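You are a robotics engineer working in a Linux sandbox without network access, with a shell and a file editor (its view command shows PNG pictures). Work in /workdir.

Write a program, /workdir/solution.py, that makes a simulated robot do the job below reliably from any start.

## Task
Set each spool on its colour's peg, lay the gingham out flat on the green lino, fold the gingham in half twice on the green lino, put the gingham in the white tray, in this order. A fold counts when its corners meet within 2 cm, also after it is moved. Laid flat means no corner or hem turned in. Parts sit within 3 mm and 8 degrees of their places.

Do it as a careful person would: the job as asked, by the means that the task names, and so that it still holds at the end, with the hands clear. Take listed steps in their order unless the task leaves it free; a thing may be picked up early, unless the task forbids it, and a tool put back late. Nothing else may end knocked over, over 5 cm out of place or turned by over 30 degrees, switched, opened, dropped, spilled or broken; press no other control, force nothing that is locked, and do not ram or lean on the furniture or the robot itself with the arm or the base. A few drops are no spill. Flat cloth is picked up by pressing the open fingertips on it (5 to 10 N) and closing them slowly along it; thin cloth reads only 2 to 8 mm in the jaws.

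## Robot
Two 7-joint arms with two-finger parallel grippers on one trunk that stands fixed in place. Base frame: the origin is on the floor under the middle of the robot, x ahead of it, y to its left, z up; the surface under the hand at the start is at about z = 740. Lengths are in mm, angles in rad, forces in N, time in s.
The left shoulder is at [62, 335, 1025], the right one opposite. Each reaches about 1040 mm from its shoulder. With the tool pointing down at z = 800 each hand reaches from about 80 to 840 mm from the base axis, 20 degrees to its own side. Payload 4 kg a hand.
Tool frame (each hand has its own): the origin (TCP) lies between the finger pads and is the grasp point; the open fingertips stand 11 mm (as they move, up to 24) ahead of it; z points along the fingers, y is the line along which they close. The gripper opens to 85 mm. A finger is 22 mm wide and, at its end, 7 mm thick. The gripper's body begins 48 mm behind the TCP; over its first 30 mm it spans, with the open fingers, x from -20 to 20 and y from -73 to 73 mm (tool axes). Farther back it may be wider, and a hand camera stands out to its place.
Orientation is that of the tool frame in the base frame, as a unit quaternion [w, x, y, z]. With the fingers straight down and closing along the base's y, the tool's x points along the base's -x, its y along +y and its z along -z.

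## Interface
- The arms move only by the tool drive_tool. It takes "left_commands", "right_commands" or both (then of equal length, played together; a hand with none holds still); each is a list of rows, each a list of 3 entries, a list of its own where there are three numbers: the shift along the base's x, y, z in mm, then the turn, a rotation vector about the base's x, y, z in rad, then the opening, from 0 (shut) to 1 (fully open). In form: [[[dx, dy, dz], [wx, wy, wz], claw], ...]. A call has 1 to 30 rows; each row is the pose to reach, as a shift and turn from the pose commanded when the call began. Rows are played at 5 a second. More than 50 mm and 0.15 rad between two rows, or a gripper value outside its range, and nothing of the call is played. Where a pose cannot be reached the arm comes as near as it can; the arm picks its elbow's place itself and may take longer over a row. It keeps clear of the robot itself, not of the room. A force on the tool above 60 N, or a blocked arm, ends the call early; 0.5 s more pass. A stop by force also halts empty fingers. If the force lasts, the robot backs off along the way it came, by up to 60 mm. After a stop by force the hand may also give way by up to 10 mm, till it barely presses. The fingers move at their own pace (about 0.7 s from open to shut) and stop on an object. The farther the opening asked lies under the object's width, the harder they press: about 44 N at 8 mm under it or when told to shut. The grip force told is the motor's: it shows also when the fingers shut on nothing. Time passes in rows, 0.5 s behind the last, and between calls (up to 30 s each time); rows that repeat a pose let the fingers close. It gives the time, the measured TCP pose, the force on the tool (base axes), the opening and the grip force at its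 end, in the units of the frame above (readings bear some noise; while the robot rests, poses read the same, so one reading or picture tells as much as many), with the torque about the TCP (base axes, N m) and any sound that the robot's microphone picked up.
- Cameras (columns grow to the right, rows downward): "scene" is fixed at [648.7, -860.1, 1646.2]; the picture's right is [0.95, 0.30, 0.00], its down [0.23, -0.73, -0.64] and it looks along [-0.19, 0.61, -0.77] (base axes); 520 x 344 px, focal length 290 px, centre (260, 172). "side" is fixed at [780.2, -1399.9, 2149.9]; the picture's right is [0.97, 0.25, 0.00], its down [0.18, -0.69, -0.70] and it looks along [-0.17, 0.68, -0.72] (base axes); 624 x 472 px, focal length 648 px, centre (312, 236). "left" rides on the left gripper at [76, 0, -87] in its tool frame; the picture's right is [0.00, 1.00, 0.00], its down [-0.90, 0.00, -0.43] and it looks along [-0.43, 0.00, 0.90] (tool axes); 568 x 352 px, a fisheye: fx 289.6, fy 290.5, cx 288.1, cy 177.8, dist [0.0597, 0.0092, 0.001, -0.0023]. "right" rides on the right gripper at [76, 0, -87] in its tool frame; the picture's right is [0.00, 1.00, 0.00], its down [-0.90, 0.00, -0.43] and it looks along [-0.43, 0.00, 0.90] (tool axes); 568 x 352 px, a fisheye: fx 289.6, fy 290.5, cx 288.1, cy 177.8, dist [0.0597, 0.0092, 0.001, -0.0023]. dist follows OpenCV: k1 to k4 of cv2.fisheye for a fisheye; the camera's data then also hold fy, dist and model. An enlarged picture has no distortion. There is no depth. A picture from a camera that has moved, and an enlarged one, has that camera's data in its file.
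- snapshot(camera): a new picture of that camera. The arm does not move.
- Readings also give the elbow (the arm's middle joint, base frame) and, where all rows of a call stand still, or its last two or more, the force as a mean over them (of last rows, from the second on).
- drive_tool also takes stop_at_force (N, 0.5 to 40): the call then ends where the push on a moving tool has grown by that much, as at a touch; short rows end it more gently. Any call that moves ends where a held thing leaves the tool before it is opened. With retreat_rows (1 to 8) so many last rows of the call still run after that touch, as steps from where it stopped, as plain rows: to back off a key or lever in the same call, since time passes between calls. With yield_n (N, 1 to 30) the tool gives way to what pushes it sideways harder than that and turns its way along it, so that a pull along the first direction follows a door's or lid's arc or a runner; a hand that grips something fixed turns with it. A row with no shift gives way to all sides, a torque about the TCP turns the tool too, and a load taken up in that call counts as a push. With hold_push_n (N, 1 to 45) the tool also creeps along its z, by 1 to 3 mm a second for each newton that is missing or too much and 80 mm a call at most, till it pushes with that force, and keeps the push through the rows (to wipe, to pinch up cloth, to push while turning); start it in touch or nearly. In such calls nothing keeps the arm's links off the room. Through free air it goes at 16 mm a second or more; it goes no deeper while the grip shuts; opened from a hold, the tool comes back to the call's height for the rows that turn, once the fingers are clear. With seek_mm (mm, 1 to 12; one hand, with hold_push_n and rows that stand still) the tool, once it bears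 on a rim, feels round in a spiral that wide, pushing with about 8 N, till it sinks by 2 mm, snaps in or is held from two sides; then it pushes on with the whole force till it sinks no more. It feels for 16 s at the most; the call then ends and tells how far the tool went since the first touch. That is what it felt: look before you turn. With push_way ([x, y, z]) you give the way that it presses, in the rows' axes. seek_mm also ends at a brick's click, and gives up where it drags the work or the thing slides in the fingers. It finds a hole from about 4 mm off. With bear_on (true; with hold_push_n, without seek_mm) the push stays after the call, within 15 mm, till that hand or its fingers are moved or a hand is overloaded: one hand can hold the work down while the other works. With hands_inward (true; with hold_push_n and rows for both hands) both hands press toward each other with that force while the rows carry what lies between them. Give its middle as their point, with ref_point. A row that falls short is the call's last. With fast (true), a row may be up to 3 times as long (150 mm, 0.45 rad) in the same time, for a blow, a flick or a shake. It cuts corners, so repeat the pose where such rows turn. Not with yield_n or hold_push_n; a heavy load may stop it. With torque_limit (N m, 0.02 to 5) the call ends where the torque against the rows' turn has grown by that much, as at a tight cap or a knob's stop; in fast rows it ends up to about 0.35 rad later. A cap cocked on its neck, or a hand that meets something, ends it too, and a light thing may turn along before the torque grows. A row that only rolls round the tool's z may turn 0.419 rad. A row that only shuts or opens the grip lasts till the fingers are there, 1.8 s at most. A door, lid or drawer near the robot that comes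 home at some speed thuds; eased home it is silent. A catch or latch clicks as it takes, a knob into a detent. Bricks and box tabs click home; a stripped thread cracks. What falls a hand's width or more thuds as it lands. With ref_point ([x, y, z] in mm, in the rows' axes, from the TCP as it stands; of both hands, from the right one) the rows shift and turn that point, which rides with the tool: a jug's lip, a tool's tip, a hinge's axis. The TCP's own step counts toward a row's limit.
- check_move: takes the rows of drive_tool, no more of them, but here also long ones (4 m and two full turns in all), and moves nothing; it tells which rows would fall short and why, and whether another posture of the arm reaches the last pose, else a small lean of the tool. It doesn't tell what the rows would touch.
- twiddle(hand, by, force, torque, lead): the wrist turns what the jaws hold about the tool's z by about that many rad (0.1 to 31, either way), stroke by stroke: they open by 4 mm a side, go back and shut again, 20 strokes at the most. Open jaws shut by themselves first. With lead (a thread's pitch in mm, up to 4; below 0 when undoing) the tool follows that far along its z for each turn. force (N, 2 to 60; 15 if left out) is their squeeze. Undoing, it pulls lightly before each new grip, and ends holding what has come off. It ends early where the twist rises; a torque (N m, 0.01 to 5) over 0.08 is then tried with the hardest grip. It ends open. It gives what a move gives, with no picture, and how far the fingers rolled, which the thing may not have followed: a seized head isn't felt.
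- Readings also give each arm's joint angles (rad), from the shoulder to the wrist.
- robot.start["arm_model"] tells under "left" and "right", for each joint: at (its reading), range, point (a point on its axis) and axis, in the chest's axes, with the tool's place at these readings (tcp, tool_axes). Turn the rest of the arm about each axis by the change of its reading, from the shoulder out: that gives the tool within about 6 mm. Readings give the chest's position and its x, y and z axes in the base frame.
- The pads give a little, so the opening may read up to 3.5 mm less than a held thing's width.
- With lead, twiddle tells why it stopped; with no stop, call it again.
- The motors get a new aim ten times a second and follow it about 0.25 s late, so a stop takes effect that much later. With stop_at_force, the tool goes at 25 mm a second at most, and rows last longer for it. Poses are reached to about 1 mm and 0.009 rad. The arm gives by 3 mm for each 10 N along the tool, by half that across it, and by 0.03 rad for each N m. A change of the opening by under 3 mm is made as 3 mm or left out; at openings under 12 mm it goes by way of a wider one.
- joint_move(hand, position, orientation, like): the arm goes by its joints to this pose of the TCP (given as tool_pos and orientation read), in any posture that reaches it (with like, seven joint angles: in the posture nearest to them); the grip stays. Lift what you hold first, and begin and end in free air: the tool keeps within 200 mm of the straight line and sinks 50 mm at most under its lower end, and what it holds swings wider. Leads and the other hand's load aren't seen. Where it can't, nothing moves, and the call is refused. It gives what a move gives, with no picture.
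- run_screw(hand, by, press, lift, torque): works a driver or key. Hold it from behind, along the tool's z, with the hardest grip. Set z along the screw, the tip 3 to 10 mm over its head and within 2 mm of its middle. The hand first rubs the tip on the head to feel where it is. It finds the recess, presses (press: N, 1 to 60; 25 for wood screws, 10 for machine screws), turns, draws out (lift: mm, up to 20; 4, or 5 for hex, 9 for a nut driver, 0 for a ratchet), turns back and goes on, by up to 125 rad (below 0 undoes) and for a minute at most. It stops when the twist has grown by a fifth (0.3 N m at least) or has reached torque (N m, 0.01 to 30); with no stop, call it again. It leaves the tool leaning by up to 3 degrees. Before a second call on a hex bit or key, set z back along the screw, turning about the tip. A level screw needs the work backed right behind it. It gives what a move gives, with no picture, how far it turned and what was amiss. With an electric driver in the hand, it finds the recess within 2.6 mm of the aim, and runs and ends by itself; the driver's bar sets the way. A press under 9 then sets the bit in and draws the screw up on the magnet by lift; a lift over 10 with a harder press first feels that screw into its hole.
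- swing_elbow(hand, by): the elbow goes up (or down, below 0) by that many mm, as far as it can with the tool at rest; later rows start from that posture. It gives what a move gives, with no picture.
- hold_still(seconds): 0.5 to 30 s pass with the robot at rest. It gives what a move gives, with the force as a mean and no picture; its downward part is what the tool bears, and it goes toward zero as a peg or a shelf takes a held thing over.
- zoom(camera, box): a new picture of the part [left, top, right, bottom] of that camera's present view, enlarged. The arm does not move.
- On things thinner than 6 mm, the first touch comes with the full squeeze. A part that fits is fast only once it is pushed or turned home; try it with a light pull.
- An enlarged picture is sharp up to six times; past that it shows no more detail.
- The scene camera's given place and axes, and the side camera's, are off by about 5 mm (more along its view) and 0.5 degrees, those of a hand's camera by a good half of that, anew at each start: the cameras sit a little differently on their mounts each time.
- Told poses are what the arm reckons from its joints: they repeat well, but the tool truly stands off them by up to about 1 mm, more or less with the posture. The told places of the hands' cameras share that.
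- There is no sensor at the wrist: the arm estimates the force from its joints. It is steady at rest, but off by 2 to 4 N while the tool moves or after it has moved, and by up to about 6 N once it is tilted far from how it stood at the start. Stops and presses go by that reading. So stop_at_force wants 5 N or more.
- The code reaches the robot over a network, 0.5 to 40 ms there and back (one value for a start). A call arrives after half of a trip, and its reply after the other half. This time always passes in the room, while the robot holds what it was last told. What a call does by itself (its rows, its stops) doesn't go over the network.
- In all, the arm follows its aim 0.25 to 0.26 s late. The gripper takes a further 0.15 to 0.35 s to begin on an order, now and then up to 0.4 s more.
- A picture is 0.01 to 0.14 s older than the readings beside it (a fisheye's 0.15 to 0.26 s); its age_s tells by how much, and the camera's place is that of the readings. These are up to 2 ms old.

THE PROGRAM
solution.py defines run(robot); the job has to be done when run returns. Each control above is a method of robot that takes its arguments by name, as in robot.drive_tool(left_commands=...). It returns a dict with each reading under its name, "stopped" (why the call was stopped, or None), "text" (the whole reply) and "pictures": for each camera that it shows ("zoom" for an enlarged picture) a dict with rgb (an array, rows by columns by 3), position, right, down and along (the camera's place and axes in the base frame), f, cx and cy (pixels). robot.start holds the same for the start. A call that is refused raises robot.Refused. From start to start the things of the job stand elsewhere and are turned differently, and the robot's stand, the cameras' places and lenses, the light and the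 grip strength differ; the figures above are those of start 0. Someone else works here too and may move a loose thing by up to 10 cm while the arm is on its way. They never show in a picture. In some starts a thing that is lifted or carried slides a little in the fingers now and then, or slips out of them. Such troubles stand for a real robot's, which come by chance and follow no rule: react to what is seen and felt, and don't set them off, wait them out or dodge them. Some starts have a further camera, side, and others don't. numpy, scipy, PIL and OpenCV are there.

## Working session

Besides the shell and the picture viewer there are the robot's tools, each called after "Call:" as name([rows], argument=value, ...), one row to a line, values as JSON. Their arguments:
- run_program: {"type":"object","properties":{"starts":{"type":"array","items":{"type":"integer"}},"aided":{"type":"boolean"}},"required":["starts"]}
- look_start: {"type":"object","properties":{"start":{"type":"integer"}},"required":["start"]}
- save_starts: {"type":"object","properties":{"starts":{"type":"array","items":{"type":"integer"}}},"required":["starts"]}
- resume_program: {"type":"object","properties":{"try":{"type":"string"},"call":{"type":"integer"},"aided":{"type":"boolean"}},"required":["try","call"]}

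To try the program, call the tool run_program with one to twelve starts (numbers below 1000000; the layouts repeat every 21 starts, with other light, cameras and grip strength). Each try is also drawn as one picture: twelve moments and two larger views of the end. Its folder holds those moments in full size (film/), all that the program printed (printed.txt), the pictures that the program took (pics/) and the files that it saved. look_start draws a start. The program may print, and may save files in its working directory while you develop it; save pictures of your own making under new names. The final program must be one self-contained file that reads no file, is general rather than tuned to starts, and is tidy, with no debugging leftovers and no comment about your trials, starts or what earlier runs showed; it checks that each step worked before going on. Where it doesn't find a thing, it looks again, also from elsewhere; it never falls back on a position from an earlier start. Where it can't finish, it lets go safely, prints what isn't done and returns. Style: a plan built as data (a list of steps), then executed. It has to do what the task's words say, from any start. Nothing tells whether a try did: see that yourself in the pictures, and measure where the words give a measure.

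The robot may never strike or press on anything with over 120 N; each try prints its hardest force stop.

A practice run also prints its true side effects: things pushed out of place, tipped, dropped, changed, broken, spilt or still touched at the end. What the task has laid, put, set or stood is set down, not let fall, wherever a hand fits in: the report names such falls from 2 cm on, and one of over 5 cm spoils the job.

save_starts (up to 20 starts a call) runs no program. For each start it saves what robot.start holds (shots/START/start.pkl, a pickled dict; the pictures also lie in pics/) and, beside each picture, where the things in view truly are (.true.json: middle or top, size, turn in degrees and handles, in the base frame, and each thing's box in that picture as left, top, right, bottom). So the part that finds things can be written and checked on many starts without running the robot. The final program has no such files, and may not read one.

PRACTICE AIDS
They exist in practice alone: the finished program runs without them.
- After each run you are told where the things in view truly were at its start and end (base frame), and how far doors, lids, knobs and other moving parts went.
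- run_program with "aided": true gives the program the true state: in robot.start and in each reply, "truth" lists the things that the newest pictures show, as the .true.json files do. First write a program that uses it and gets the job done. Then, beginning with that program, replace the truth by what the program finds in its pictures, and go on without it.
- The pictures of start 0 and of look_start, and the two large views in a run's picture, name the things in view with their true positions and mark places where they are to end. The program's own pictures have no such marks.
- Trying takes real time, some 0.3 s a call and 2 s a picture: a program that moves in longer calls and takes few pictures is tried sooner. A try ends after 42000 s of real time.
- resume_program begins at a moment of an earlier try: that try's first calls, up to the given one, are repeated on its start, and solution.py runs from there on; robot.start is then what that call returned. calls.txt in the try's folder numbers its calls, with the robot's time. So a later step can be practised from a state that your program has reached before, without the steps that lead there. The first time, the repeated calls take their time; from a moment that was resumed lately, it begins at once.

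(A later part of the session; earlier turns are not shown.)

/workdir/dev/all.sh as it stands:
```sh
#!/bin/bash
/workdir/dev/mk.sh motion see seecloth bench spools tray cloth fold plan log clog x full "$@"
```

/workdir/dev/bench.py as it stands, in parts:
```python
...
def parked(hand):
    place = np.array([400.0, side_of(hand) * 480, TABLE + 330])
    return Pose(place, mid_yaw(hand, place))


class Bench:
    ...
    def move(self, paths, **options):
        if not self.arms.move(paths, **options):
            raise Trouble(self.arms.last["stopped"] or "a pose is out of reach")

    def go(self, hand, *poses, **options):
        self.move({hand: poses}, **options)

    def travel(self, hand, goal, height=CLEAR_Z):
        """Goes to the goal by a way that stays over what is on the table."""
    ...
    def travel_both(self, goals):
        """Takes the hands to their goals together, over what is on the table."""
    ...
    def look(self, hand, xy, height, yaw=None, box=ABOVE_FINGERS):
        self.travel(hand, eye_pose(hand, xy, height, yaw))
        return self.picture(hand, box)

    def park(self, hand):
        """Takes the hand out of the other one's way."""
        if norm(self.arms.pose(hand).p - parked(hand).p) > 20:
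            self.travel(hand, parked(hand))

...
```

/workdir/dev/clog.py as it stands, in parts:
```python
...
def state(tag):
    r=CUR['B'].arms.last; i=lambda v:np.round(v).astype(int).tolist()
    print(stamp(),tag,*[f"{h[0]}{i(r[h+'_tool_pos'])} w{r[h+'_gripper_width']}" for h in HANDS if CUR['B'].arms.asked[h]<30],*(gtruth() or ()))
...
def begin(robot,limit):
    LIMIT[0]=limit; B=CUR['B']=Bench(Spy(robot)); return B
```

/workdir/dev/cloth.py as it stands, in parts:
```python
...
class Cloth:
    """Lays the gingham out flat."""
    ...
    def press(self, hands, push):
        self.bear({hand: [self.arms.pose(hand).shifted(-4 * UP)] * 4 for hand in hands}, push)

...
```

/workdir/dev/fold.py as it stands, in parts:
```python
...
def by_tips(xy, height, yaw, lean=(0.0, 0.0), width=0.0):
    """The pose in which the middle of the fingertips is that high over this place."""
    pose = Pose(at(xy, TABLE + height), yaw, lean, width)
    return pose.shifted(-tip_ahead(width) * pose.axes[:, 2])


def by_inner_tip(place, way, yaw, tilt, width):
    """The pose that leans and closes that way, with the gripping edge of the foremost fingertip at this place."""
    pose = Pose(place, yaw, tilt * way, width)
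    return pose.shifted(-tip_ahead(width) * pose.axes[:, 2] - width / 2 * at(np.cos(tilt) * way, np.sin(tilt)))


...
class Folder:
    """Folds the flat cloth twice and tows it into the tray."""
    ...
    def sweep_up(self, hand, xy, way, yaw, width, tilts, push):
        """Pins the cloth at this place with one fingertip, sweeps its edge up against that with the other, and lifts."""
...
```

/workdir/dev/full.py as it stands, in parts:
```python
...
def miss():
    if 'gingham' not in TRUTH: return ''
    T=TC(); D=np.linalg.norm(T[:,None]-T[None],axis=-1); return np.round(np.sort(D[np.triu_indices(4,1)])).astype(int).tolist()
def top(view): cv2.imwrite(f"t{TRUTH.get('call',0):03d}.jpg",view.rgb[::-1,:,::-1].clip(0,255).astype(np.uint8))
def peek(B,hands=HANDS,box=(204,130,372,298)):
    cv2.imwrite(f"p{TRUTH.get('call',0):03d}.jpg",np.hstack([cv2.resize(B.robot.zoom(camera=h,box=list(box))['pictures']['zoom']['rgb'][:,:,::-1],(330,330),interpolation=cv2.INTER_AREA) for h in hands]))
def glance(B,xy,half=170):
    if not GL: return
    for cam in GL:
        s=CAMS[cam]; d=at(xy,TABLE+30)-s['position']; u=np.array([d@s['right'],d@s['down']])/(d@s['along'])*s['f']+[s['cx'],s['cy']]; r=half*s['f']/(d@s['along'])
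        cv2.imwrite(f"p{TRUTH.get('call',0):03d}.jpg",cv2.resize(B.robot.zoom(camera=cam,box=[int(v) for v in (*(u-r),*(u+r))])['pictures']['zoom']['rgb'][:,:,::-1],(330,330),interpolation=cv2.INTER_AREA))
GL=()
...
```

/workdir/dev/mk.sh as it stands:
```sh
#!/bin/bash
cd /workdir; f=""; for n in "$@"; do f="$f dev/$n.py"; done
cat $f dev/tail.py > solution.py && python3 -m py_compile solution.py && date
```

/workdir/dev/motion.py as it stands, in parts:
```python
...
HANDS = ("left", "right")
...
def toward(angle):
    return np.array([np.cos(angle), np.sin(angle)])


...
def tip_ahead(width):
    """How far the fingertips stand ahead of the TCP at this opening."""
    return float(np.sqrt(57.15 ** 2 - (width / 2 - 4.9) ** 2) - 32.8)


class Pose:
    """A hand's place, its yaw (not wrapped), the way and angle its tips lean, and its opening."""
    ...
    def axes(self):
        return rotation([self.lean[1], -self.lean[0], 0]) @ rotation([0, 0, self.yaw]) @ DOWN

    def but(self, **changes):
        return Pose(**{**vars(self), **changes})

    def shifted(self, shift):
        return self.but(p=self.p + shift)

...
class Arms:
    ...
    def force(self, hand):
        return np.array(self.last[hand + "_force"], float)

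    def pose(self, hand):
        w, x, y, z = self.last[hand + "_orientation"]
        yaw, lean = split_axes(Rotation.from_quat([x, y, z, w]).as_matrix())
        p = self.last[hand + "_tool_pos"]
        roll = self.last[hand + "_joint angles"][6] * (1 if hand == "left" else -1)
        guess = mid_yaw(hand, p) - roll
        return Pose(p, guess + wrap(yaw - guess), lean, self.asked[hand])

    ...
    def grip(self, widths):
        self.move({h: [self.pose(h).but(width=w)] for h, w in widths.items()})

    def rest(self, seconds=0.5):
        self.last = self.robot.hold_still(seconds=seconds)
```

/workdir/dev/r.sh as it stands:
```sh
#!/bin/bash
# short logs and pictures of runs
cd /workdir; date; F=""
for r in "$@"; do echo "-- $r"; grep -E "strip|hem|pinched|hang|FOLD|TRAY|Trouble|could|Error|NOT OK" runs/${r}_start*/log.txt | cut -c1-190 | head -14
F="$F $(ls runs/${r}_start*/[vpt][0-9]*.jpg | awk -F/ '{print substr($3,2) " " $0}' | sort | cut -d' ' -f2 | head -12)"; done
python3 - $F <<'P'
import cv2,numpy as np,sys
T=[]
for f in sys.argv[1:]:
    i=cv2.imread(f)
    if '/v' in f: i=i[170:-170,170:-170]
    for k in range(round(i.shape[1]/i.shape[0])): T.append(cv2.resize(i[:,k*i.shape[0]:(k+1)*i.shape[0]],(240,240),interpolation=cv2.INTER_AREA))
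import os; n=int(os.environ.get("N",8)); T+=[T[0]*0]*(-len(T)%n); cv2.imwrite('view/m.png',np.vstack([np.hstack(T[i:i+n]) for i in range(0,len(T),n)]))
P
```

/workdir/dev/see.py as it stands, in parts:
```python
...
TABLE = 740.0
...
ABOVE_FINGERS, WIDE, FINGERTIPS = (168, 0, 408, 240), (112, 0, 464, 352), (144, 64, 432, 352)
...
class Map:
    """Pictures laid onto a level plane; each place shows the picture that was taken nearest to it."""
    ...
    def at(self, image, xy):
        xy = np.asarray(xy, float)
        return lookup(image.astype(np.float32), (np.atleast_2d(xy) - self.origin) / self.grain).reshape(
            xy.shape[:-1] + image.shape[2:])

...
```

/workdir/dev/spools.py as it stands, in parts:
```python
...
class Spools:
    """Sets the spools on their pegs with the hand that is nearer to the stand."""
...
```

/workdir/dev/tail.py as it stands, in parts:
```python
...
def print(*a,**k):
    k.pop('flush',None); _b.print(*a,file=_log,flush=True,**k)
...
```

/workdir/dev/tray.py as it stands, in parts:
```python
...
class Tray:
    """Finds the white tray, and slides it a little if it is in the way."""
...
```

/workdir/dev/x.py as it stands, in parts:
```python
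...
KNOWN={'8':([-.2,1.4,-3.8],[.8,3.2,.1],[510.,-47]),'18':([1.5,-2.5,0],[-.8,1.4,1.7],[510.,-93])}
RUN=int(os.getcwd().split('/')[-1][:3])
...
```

View /workdir/view/m.png

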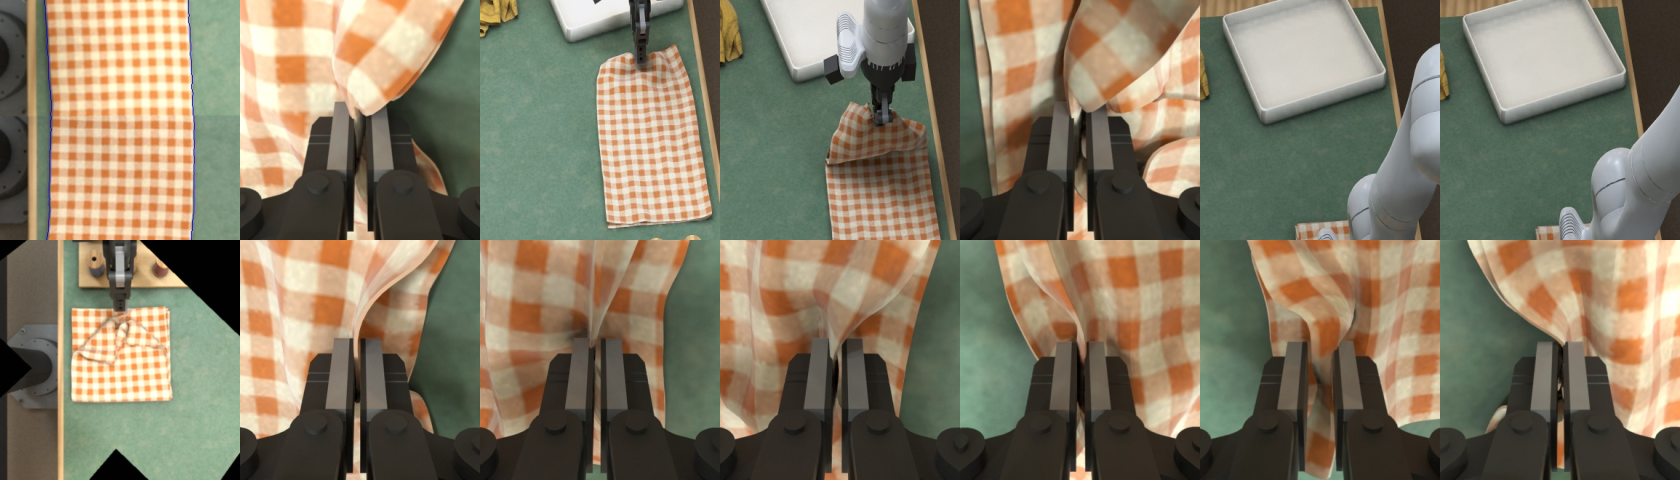

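```bash
cd /workdir
cat > dev/e48.py <<'E'
def run(robot):
    global GL; GL=('side',)
    B=begin(robot,3000); l,r,p=KNOWN[os.getcwd().split('start')[-1]]; B.offsets={'left':np.array(l),'right':np.array(r)}
    A=B.arms; A.rest(); S=Spools(B); T=Tray(B); C=Cloth(B,S,T); F=Folder(C,T)
    P=dict(face=28,fromC=40,W=50,lift=[(10,25,45),(22,45,65),(30,55,78)],bite=27,apex=110,lean=.4,low=7); P.update(VAR.get(RUN,{}))
    S0,C0,S1,C1=np.array([[321.,-226],[513,-232],[317,124],[511,131]]); S0[0]+=3
    Y,X=toward(np.pi/2),toward(0)
    n,f='left','right'
    B.travel_both({f:parked(f),n:Pose((345,0,900),0.)})
    F.sweep_up(n,S0+9*X+29*Y,Y,0.,38,(.05,.15),12)
    A.go(n,by_tips(S0+9*X+31*Y,18,0.,.4*X)); peek(B,[n])
    pin=C0-P['fromC']*X+P['face']*Y+[0,1]
    B.travel(f,by_inner_tip(at(pin,TABLE+10),Y,np.pi,0,P['W'])); C.press([f],7); state('pin'); print(A.force(f))
    for dx,dy,z in P['lift']:
        A.go(n,by_tips(S0+(9+dx)*X+(29+dy)*Y,z,0.,.4*X),step=20); state('lift'); print('  ',A.force(n),A.force(f)); peek(B,[f],(184,110,392,318))
    glance(B,C0+[-80,50],130)
    z=A.pose(f).p[2]
    A.go(f,*[by_inner_tip(at(pin,TABLE+4),Y,np.pi,0,max(w,3)).but(width=w) for w in np.linspace(P['W'],0,8)[1:]]); A.grip({f:0})
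    state('shut'); peek(B,[f],(184,110,392,318))
    a,b=pin[1],C1[1]-P['bite']; path={n:[],f:[]}
    for t,z,l in ((.2,.7,0),(.35,.95,0),(.5,1,.3),(.7,.7,.7),(.88,.3,1),(1,0,1)):
        h=z*P['apex']+(1-z)*P['low']; y=a+t*(b-a)
        path[f].append(by_tips([pin[0]+t*(C1-C0)[0],y],h,np.pi,-l*P['lean']*Y))
        path[n].append(by_tips([S0[0]+12+t*(S1-S0)[0],y],h+3,0.,.35*X-l*P['lean']*Y))
    B.move({h:path[h][:3] for h in path},step=25); glance(B,(S0+C1)/2); state('mid')
    B.move({h:path[h][3:] for h in path},step=20); state(f'laid {miss()}'); peek(B,[f],(184,110,392,318))
    A.grip({h:26 for h in HANDS}); peek(B,[f],(184,110,392,318))
    A.move({h:[A.pose(h).shifted(at(a*Y,r)) for a,r in ((20,20),(30,70))] for h in HANDS},step=15)
    state(f'FOLD {miss()}'); B.park(n); v=Map([B.look(f,(420,40),330,box=WIDE)],TABLE+5,(420,40),130,.5); top(v)
VAR={}
E
dev/all.sh e48
```

```text
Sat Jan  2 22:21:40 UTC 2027
```

Call:
resume_program(try="106_start8", call=164, aided=true)

```text
start 8: the program ran to its end; ended at 358 s after 25 calls; force stops 0; side effects: cover fabric is still touched; picture: runs/110_start8/film.png
truly, at the start (base frame, mm): red linen spool middle [493.0, 207.0, 769.0], turned -90.0 degrees; green linen spool middle [641.0, 231.0, 769.0], turned -14.0 degrees; blue linen spool middle [373.0, 207.0, 769.0], turned -90.0 degrees; yellow linen spool middle [433.0, 207.0, 769.0], turned -90.0 degrees; black linen spool middle [553.0, 207.0, 769.0], turned -90.0 degrees; gingham middle [778.0, 235.0, 759.0], its own corners [[781.0, 200.0, 742.0], [794.0, 108.0, 756.0], [798.0, 100.0, 763.0], [672.0, 289.0, 741.0]], 27% lying open; green lino top [590.0, -85.0, 740.0], turned -90.0 degrees; fabric tray top [476.0,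 -430.0, 744.0], turned -73.0 degrees; thread stand middle [493.0, 295.0, 772.0], turned -90.0 degrees; thread board middle [493.0, 255.0, 744.0], turned -90.0 degrees; white tray middle [476.0, -430.0, 755.0], turned -73.0 degrees; yellow painting t-shirt middle [766.0, -410.0, 775.0], its own corners (two of the hem, then the upper outer ends) [[847.0, -415.0, 742.0], [771.0, -433.0, 741.0], [750.0, -312.0, 741.0], [827.0, -483.0, 743.0]], the middle of its top edge [674.0, -357.0, 742.0], 17% lying open
truly, at the end (base frame, mm): red linen spool middle [493.0, 207.0, 769.0], turned -90.0 degrees; green linen spool middle [672.0, 236.0, 754.0], turned -90.0 degrees; blue linen spool middle [373.0, 207.0, 769.0], turned -90.0 degrees; yellow linen spool middle [433.0, 207.0, 769.0], turned -90.0 degrees; black linen spool middle [553.0, 207.0, 769.0], turned -90.0 degrees; gingham middle [417.0, 22.0, 752.0], its own corners [[512.0, 120.0, 742.0], [482.0, 51.0, 785.0], [480.0, 64.0, 815.0], [513.0, 113.0, 748.0]], 26% lying open; green lino top [590.0, -85.0, 740.0], turned -90.0 degrees; fabric tray top [476.0, -430.0, 744.0], turned -73.0 degrees; thread board middle [493.0, 255.0, 744.0], turned -90.0 degrees; thread stand middle [493.0, 295.0, 772.0], turned -90.0 degrees
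EXC
```

```bash
cd /workdir && cut -c1-220 runs/110_start8/log.txt | tail -24; sed -i 's/(240,240)/(S,S)/; s/^T=\[\]/import os; T=[]; S=int(os.environ.get("S",240))/; s/head -12)/head -${M:-12})/' dev/r.sh; S=300 N=5 dev/r.sh 110 >/dev/null
```

```text
[8 t342]   NOT OK {'left': (array([ 334., -196.,  800.]), 0.0, array([0. , 0.1]), array([ 333., -191.,  790.]), 0.0, [0.895, 1.079, -0.548, 1.061, 0.559, 1.279, 1.707])} None []
[8 t342] swept l[333, -191, 790] w2.8 [[507, 126, 742], [497, -232, 741], [498, -236, 742], [508, 119, 748]] 0.48
[12 t348] pin l[324, -195, 781] w2.8 [[507, 126, 742], [497, -232, 741], [493, -236, 747], [509, 119, 748]] 0.49
[-2.9 -1.   7.5]
[13 t348] lift l[333, -171, 807] w2.8 [[507, 126, 742], [497, -232, 741], [490, -233, 753], [509, 119, 748]] 0.47
   [ 1.6  0.  -0.6] [-2.8 -1.1  7.3]
[15 t349] lift l[346, -152, 827] w2.8 [[507, 126, 742], [496, -232, 742], [487, -225, 763], [509, 119, 748]] 0.45
   [ 1.5 -0.6 -2.3] [-3.2 -0.9  7.2]
[17 t350] lift l[353, -142, 839] w2.8 [[507, 126, 742], [493, -232, 741], [486, -220, 764], [509, 119, 748]] 0.44
   [ 2.  -1.5 -2.9] [-3.9 -0.5  7.4]
[21 t353] shut l[354, -142, 840] w2.8 r[474, -205, 768] w7.6 [[512, 120, 742], [487, -209, 741], [478, -203, 771], [513, 113, 749]] 0.43
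[24 t355] mid l[324, -46, 876] w2.8 r[472, -47, 872] w3.2 [[512, 120, 742], [484, -51, 844], [482, -46, 877], [513, 113, 748]] 0.3
[25 t358]   NOT OK {'left': (array([321., 113., 771.]), 0.0, array([ 0.3, -0.4]), array([323.,  58., 815.]), 0.0, [0.201, 0.656, -0.834, 2.531, 2.265, 0.623, 0.113]), 'right': (array([471., 113., 769.]), 3.14, array([-0.
Traceback (most recent call last):
  File "solution.py", line 1870, in run
    try: _run(robot)
         ~~~~^^^^^^^
  File "solution.py", line 1858, in run
    B.move({h:path[h][3:] for h in path},step=20); state(f'laid {miss()}'); peek(B,[f],(184,110,392,318))
    ~~~~~~^^^^^^^^^^^^^^^^^^^^^^^^^^^^^^^^^^^^^^^
  File "solution.py", line 675, in move
    raise Trouble(self.arms.last["stopped"] or "a pose is out of reach")
<run_path>.Trouble: a pose is out of reach
```

View /workdir/view/m.png

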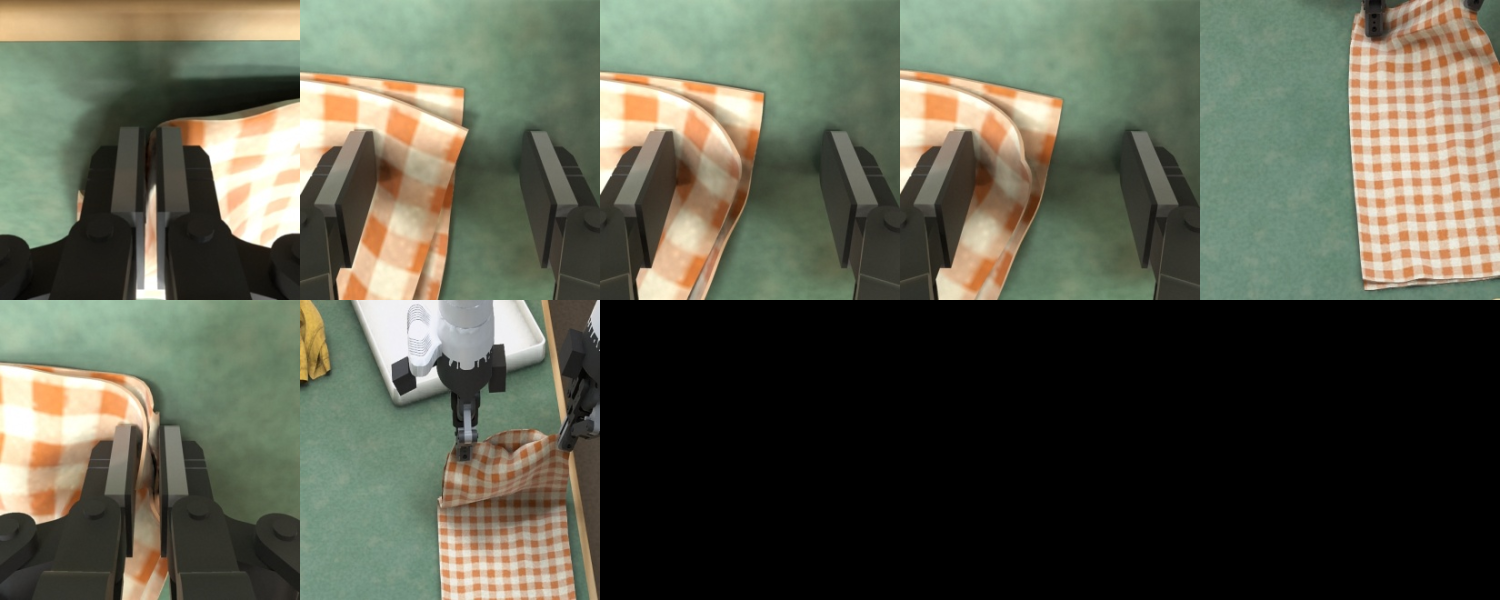

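```bash
cd /workdir
cat > dev/e48.py <<'E'
def tilted(pose,lean):
    tips=pose.p+tip_ahead(pose.width)*pose.axes[:,2]; q=pose.but(lean=pose.lean+lean)
    return q.shifted(tips-q.p-tip_ahead(q.width)*q.axes[:,2])
def run(robot):
    global GL,by_inner_tip; GL=('side',)
    B=begin(robot,3000); l,r,p=KNOWN[os.getcwd().split('start')[-1]]; B.offsets={'left':np.array(l),'right':np.array(r)}
    A=B.arms; A.rest(); S=Spools(B); T=Tray(B); C=Cloth(B,S,T); F=Folder(C,T)
    P=dict(face=38,fromC=38,W=60,xs=-2,lift=[(22,40,65),(34,55,85),(42,62,97)],apex=110,lean=.2,low=7); P.update(VAR.get(RUN,{}))
    S0,C0,S1,C1=np.array([[323.,-226],[510,-231],[319,124],[507,127]])
    Y,X=toward(np.pi/2),toward(0)
    n,f='left','right'
    pin=C0-P['fromC']*X+P['face']*Y
    B.travel_both({f:by_inner_tip(at(pin,TABLE+10),Y,np.pi,0,P['W']),n:Pose((300,0,900),0.)}); C.press([f],8)
    bit=by_inner_tip; by_inner_tip=lambda *a: tilted(bit(*a),.1*X)
    F.sweep_up(n,S0+P['xs']*X+29*Y,Y,0.,38,(.05,.1),10); by_inner_tip=bit
    peek(B,[n])
    for dx,dy,z in P['lift']:
        A.go(n,by_tips(S0+(P['xs']+dx)*X+(29+dy)*Y,z,0.,.3*X),step=20); state('lift'); print('  ',A.force(n),A.force(f)); peek(B,[f],(184,110,392,318))
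    glance(B,C0+[-80,20],130)
    A.go(f,*[by_inner_tip(at(pin,TABLE+4),Y,np.pi,0,max(w,3)).but(width=w) for w in np.linspace(P['W'],0,8)[1:]]); A.grip({f:0})
    state('shut'); peek(B,[f],(184,110,392,318))
    a,b=pin[1],C1[1]-P['face']+1; path={n:[],f:[]}
    for t,z,l in ((.2,.7,0),(.35,.95,0),(.5,1,.3),(.7,.7,.7),(.88,.3,1),(1,0,1)):
        h=z*P['apex']+(1-z)*P['low']; y=a+t*(b-a)
        path[f].append(by_tips([pin[0]+t*(C1-C0)[0],y],h,np.pi,-l*P['lean']*Y))
        path[n].append(by_tips([S0[0]+P['xs']+8+t*(S1-S0)[0],y+8*t],h+3,0.,.15*X-l*P['lean']*Y))
    B.move({h:path[h][:3] for h in path},step=25); glance(B,(S0+C1)/2); state('mid')
    B.move({h:path[h][3:] for h in path},step=20); state(f'laid {miss()}'); peek(B,[f],(184,110,392,318))
    A.grip({h:40 for h in HANDS}); peek(B,[f],(184,110,392,318))
    A.move({h:[A.pose(h).shifted(at(a*Y,r)) for a,r in ((20,20),(30,70))] for h in HANDS},step=15)
    state(f'FOLD {miss()}'); B.park(n); v=Map([B.look(f,(420,40),330,box=WIDE)],TABLE+5,(420,40),130,.5); top(v)
VAR={}
E
dev/all.sh e48
```

```text
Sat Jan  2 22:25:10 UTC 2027
```

Call:
resume_program(try="106_start8", call=164, aided=true)

```text
start 8: the program ran to its end; ended at 338 s after 4 calls; force stops 0; side effects: cover fabric is still touched; picture: runs/111_start8/film.png
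truly, at the start (base frame, mm): red linen spool middle [493.0, 207.0, 769.0], turned -90.0 degrees; green linen spool middle [641.0, 231.0, 769.0], turned -14.0 degrees; blue linen spool middle [373.0, 207.0, 769.0], turned -90.0 degrees; yellow linen spool middle [433.0, 207.0, 769.0], turned -90.0 degrees; black linen spool middle [553.0, 207.0, 769.0], turned -90.0 degrees; gingham middle [778.0, 235.0, 759.0], its own corners [[781.0, 200.0, 742.0], [794.0, 108.0, 756.0], [798.0, 100.0, 763.0], [672.0, 289.0, 741.0]], 27% lying open; green lino top [590.0, -85.0, 740.0], turned -90.0 degrees; fabric tray top [476.0, -430.0, 744.0], turned -73.0 degrees; thread stand middle [493.0, 295.0, 772.0], turned -90.0 degrees; thread board middle [493.0, 255.0, 744.0], turned -90.0 degrees; white tray middle [476.0, -430.0, 755.0], turned -73.0 degrees; yellow painting t-shirt middle [766.0, -410.0, 775.0], its own corners (two of the hem, then the upper outer ends) [[847.0, -415.0, 742.0], [771.0, -433.0, 741.0], [750.0, -312.0, 741.0], [827.0, -483.0, 743.0]], the middle of its top edge [674.0, -357.0, 742.0], 17% lying open
truly, at the end (base frame, mm): red linen spool middle [493.0, 207.0, 769.0], turned -90.0 degrees; green linen spool middle [672.0, 236.0, 754.0], turned -90.0 degrees; blue linen spool middle [373.0, 207.0, 769.0], turned -90.0 degrees; yellow linen spool middle [433.0, 207.0, 769.0], turned -90.0 degrees; black linen spool middle [553.0, 207.0, 769.0], turned -90.0 degrees; gingham middle [422.0, -52.0, 743.0], its own corners [[506.0, 129.0, 742.0], [508.0, -229.0, 741.0], [512.0, -231.0, 742.0], [508.0, 122.0, 748.0]], 50% lying open; green lino top [590.0, -85.0, 740.0], turned -90.0 degrees; fabric tray top [476.0, -430.0, 744.0], turned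 -73.0 degrees; white tray middle [476.0, -430.0, 755.0], turned -73.0 degrees; yellow painting t-shirt middle [766.0, -410.0, 775.0], its own corners (two of the hem, then the upper outer ends) [[847.0, -415.0, 742.0], [771.0, -433.0, 741.0], [750.0, -312.0, 741.0], [827.0, -483.0, 743.0]], the middle of its top edge [674.0, -357.0, 742.0], 17% lying open; wing nut middle [627.0, -620.0, 751.0], turned -10.0 degrees
EXC
```

```bash
cd /workdir && cut -c1-190 runs/111_start8/log.txt | tail -18; S=300 N=5 dev/r.sh 111 >/dev/null
```

```text
    try: _run(robot)
         ~~~~^^^^^^^
  File "solution.py", line 1847, in run
    F.sweep_up(n,S0+P['xs']*X+29*Y,Y,0.,38,(.05,.1),10); by_inner_tip=bit
    ~~~~~~~~~~^^^^^^^^^^^^^^^^^^^^^^^^^^^^^^^^^^^^^^^^^
  File "solution.py", line 1612, in sweep_up
    self.bench.travel(hand, pose)
    ~~~~~~~~~~~~~~~~~^^^^^^^^^^^^
  File "solution.py", line 688, in travel
    self.go(hand, *steps)
    ~~~~~~~^^^^^^^^^^^^^^
  File "solution.py", line 678, in go
    self.move({hand: poses}, **options)
    ~~~~~~~~~^^^^^^^^^^^^^^^^^^^^^^^^^^
  File "solution.py", line 675, in move
    raise Trouble(self.arms.last["stopped"] or "a pose is out of reach")
<run_path>.Trouble: a pose is out of reach

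ls: cannot access 'runs/111_start*/[vpt][0-9]*.jpg': No such file or directory
Traceback (most recent call last):
  File "<stdin>", line 7, in <module>
IndexError: list index out of range
```

```bash
cd /workdir && ls && ls dev && wc -l dev/*.py
```

```text
__pycache__
dev
pics
runs
shots
solution.py
start0
summ.py
summ2.py
view
all.sh
base.py
bench.py
cal.py
cal2.py
cal3.py
cast.py
clog.py
cloth.py
cloth_v1.py
cloth_v2.py
cloth_v3.py
cs.py
ctx.sh
curl.py
dbg.py
e1.py
e10.py
e11.py
e12.py
e13.py
e14.py
e15.py
e16.py
e17.py
e18.py
e19.py
e2.py
e20.py
e21.py
e23.py
e24.py
e25.py
e26.py
e27.py
e28.py
e29.py
e3.py
e30.py
e31.py
e32.py
e33.py
e34.py
e35.py
e36.py
e37.py
e38.py
e39.py
e4.py
e40.py
e41.py
e42.py
e43.py
e44.py
e45.py
e46.py
e47.py
e48.py
e5.py
e6.py
e7.py
e8.py
e9.py
ears.py
ed.py
fine.py
fold.py
fold_v1.py
fold_v2.py
fold_v3.py
full.py
h.py
held.py
lay.py
log.py
mk.sh
mont.py
motion.py
noS.py
pj.py
plan.py
pp.py
r.sh
res.sh
rough.py
see.py
seecloth.py
seecloth_v1.py
seq.py
show.sh
spools.py
sum.py
t1.py
t2.py
t3.py
t4.py
t5.py
t6.py
t7.py
tail.py
tray.py
varpics.py
w.py
x.py
y.py
z.py
    78 dev/base.py
   194 dev/bench.py
    25 dev/cal.py
    50 dev/cal2.py
    41 dev/cal3.py
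    16 dev/cast.py
    24 dev/clog.py
   367 dev/cloth.py
   257 dev/cloth_v1.py
   295 dev/cloth_v2.py
   324 dev/cloth_v3.py
    38 dev/cs.py
    12 dev/curl.py
    63 dev/dbg.py
    26 dev/e1.py
    20 dev/e10.py
    17 dev/e11.py
     6 dev/e12.py
    11 dev/e13.py
    14 dev/e14.py
    31 dev/e15.py
    16 dev/e16.py
    30 dev/e17.py
    18 dev/e18.py
    19 dev/e19.py
    21 dev/e2.py
    25 dev/e20.py
    10 dev/e21.py
    10 dev/e23.py
     6 dev/e24.py
    10 dev/e25.py
     7 dev/e26.py
     6 dev/e27.py
    12 dev/e28.py
    25 dev/e29.py
    24 dev/e3.py
    26 dev/e30.py
    11 dev/e31.py
    31 dev/e32.py
    21 dev/e33.py
     8 dev/e34.py
    13 dev/e35.py
    31 dev/e36.py
    18 dev/e37.py
    33 dev/e38.py
    37 dev/e39.py
    25 dev/e4.py
    10 dev/e40.py
     9 dev/e41.py
     9 dev/e42.py
     7 dev/e43.py
    19 dev/e44.py
     6 dev/e45.py
    12 dev/e46.py
    33 dev/e47.py
    32 dev/e48.py
    24 dev/e5.py
    25 dev/e6.py
    26 dev/e7.py
    13 dev/e8.py
    16 dev/e9.py
    17 dev/ears.py
     4 dev/ed.py
    21 dev/fine.py
   183 dev/fold.py
    83 dev/fold_v1.py
   171 dev/fold_v2.py
   194 dev/fold_v3.py
    19 dev/full.py
    24 dev/h.py
    12 dev/held.py
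    14 dev/lay.py
    31 dev/log.py
    19 dev/mont.py
   185 dev/motion.py
     1 dev/noS.py
     6 dev/pj.py
    44 dev/plan.py
     6 dev/pp.py
    19 dev/rough.py
   307 dev/see.py
   122 dev/seecloth.py
    61 dev/seecloth_v1.py
    15 dev/seq.py
   267 dev/spools.py
    24 dev/sum.py
    18 dev/t1.py
     6 dev/t2.py
    20 dev/t3.py
    17 dev/t4.py
     8 dev/t5.py
     6 dev/t6.py
     9 dev/t7.py
    10 dev/tail.py
    68 dev/tray.py
    15 dev/varpics.py
    20 dev/w.py
    21 dev/x.py
    37 dev/y.py
     9 dev/z.py
  4756 total
```

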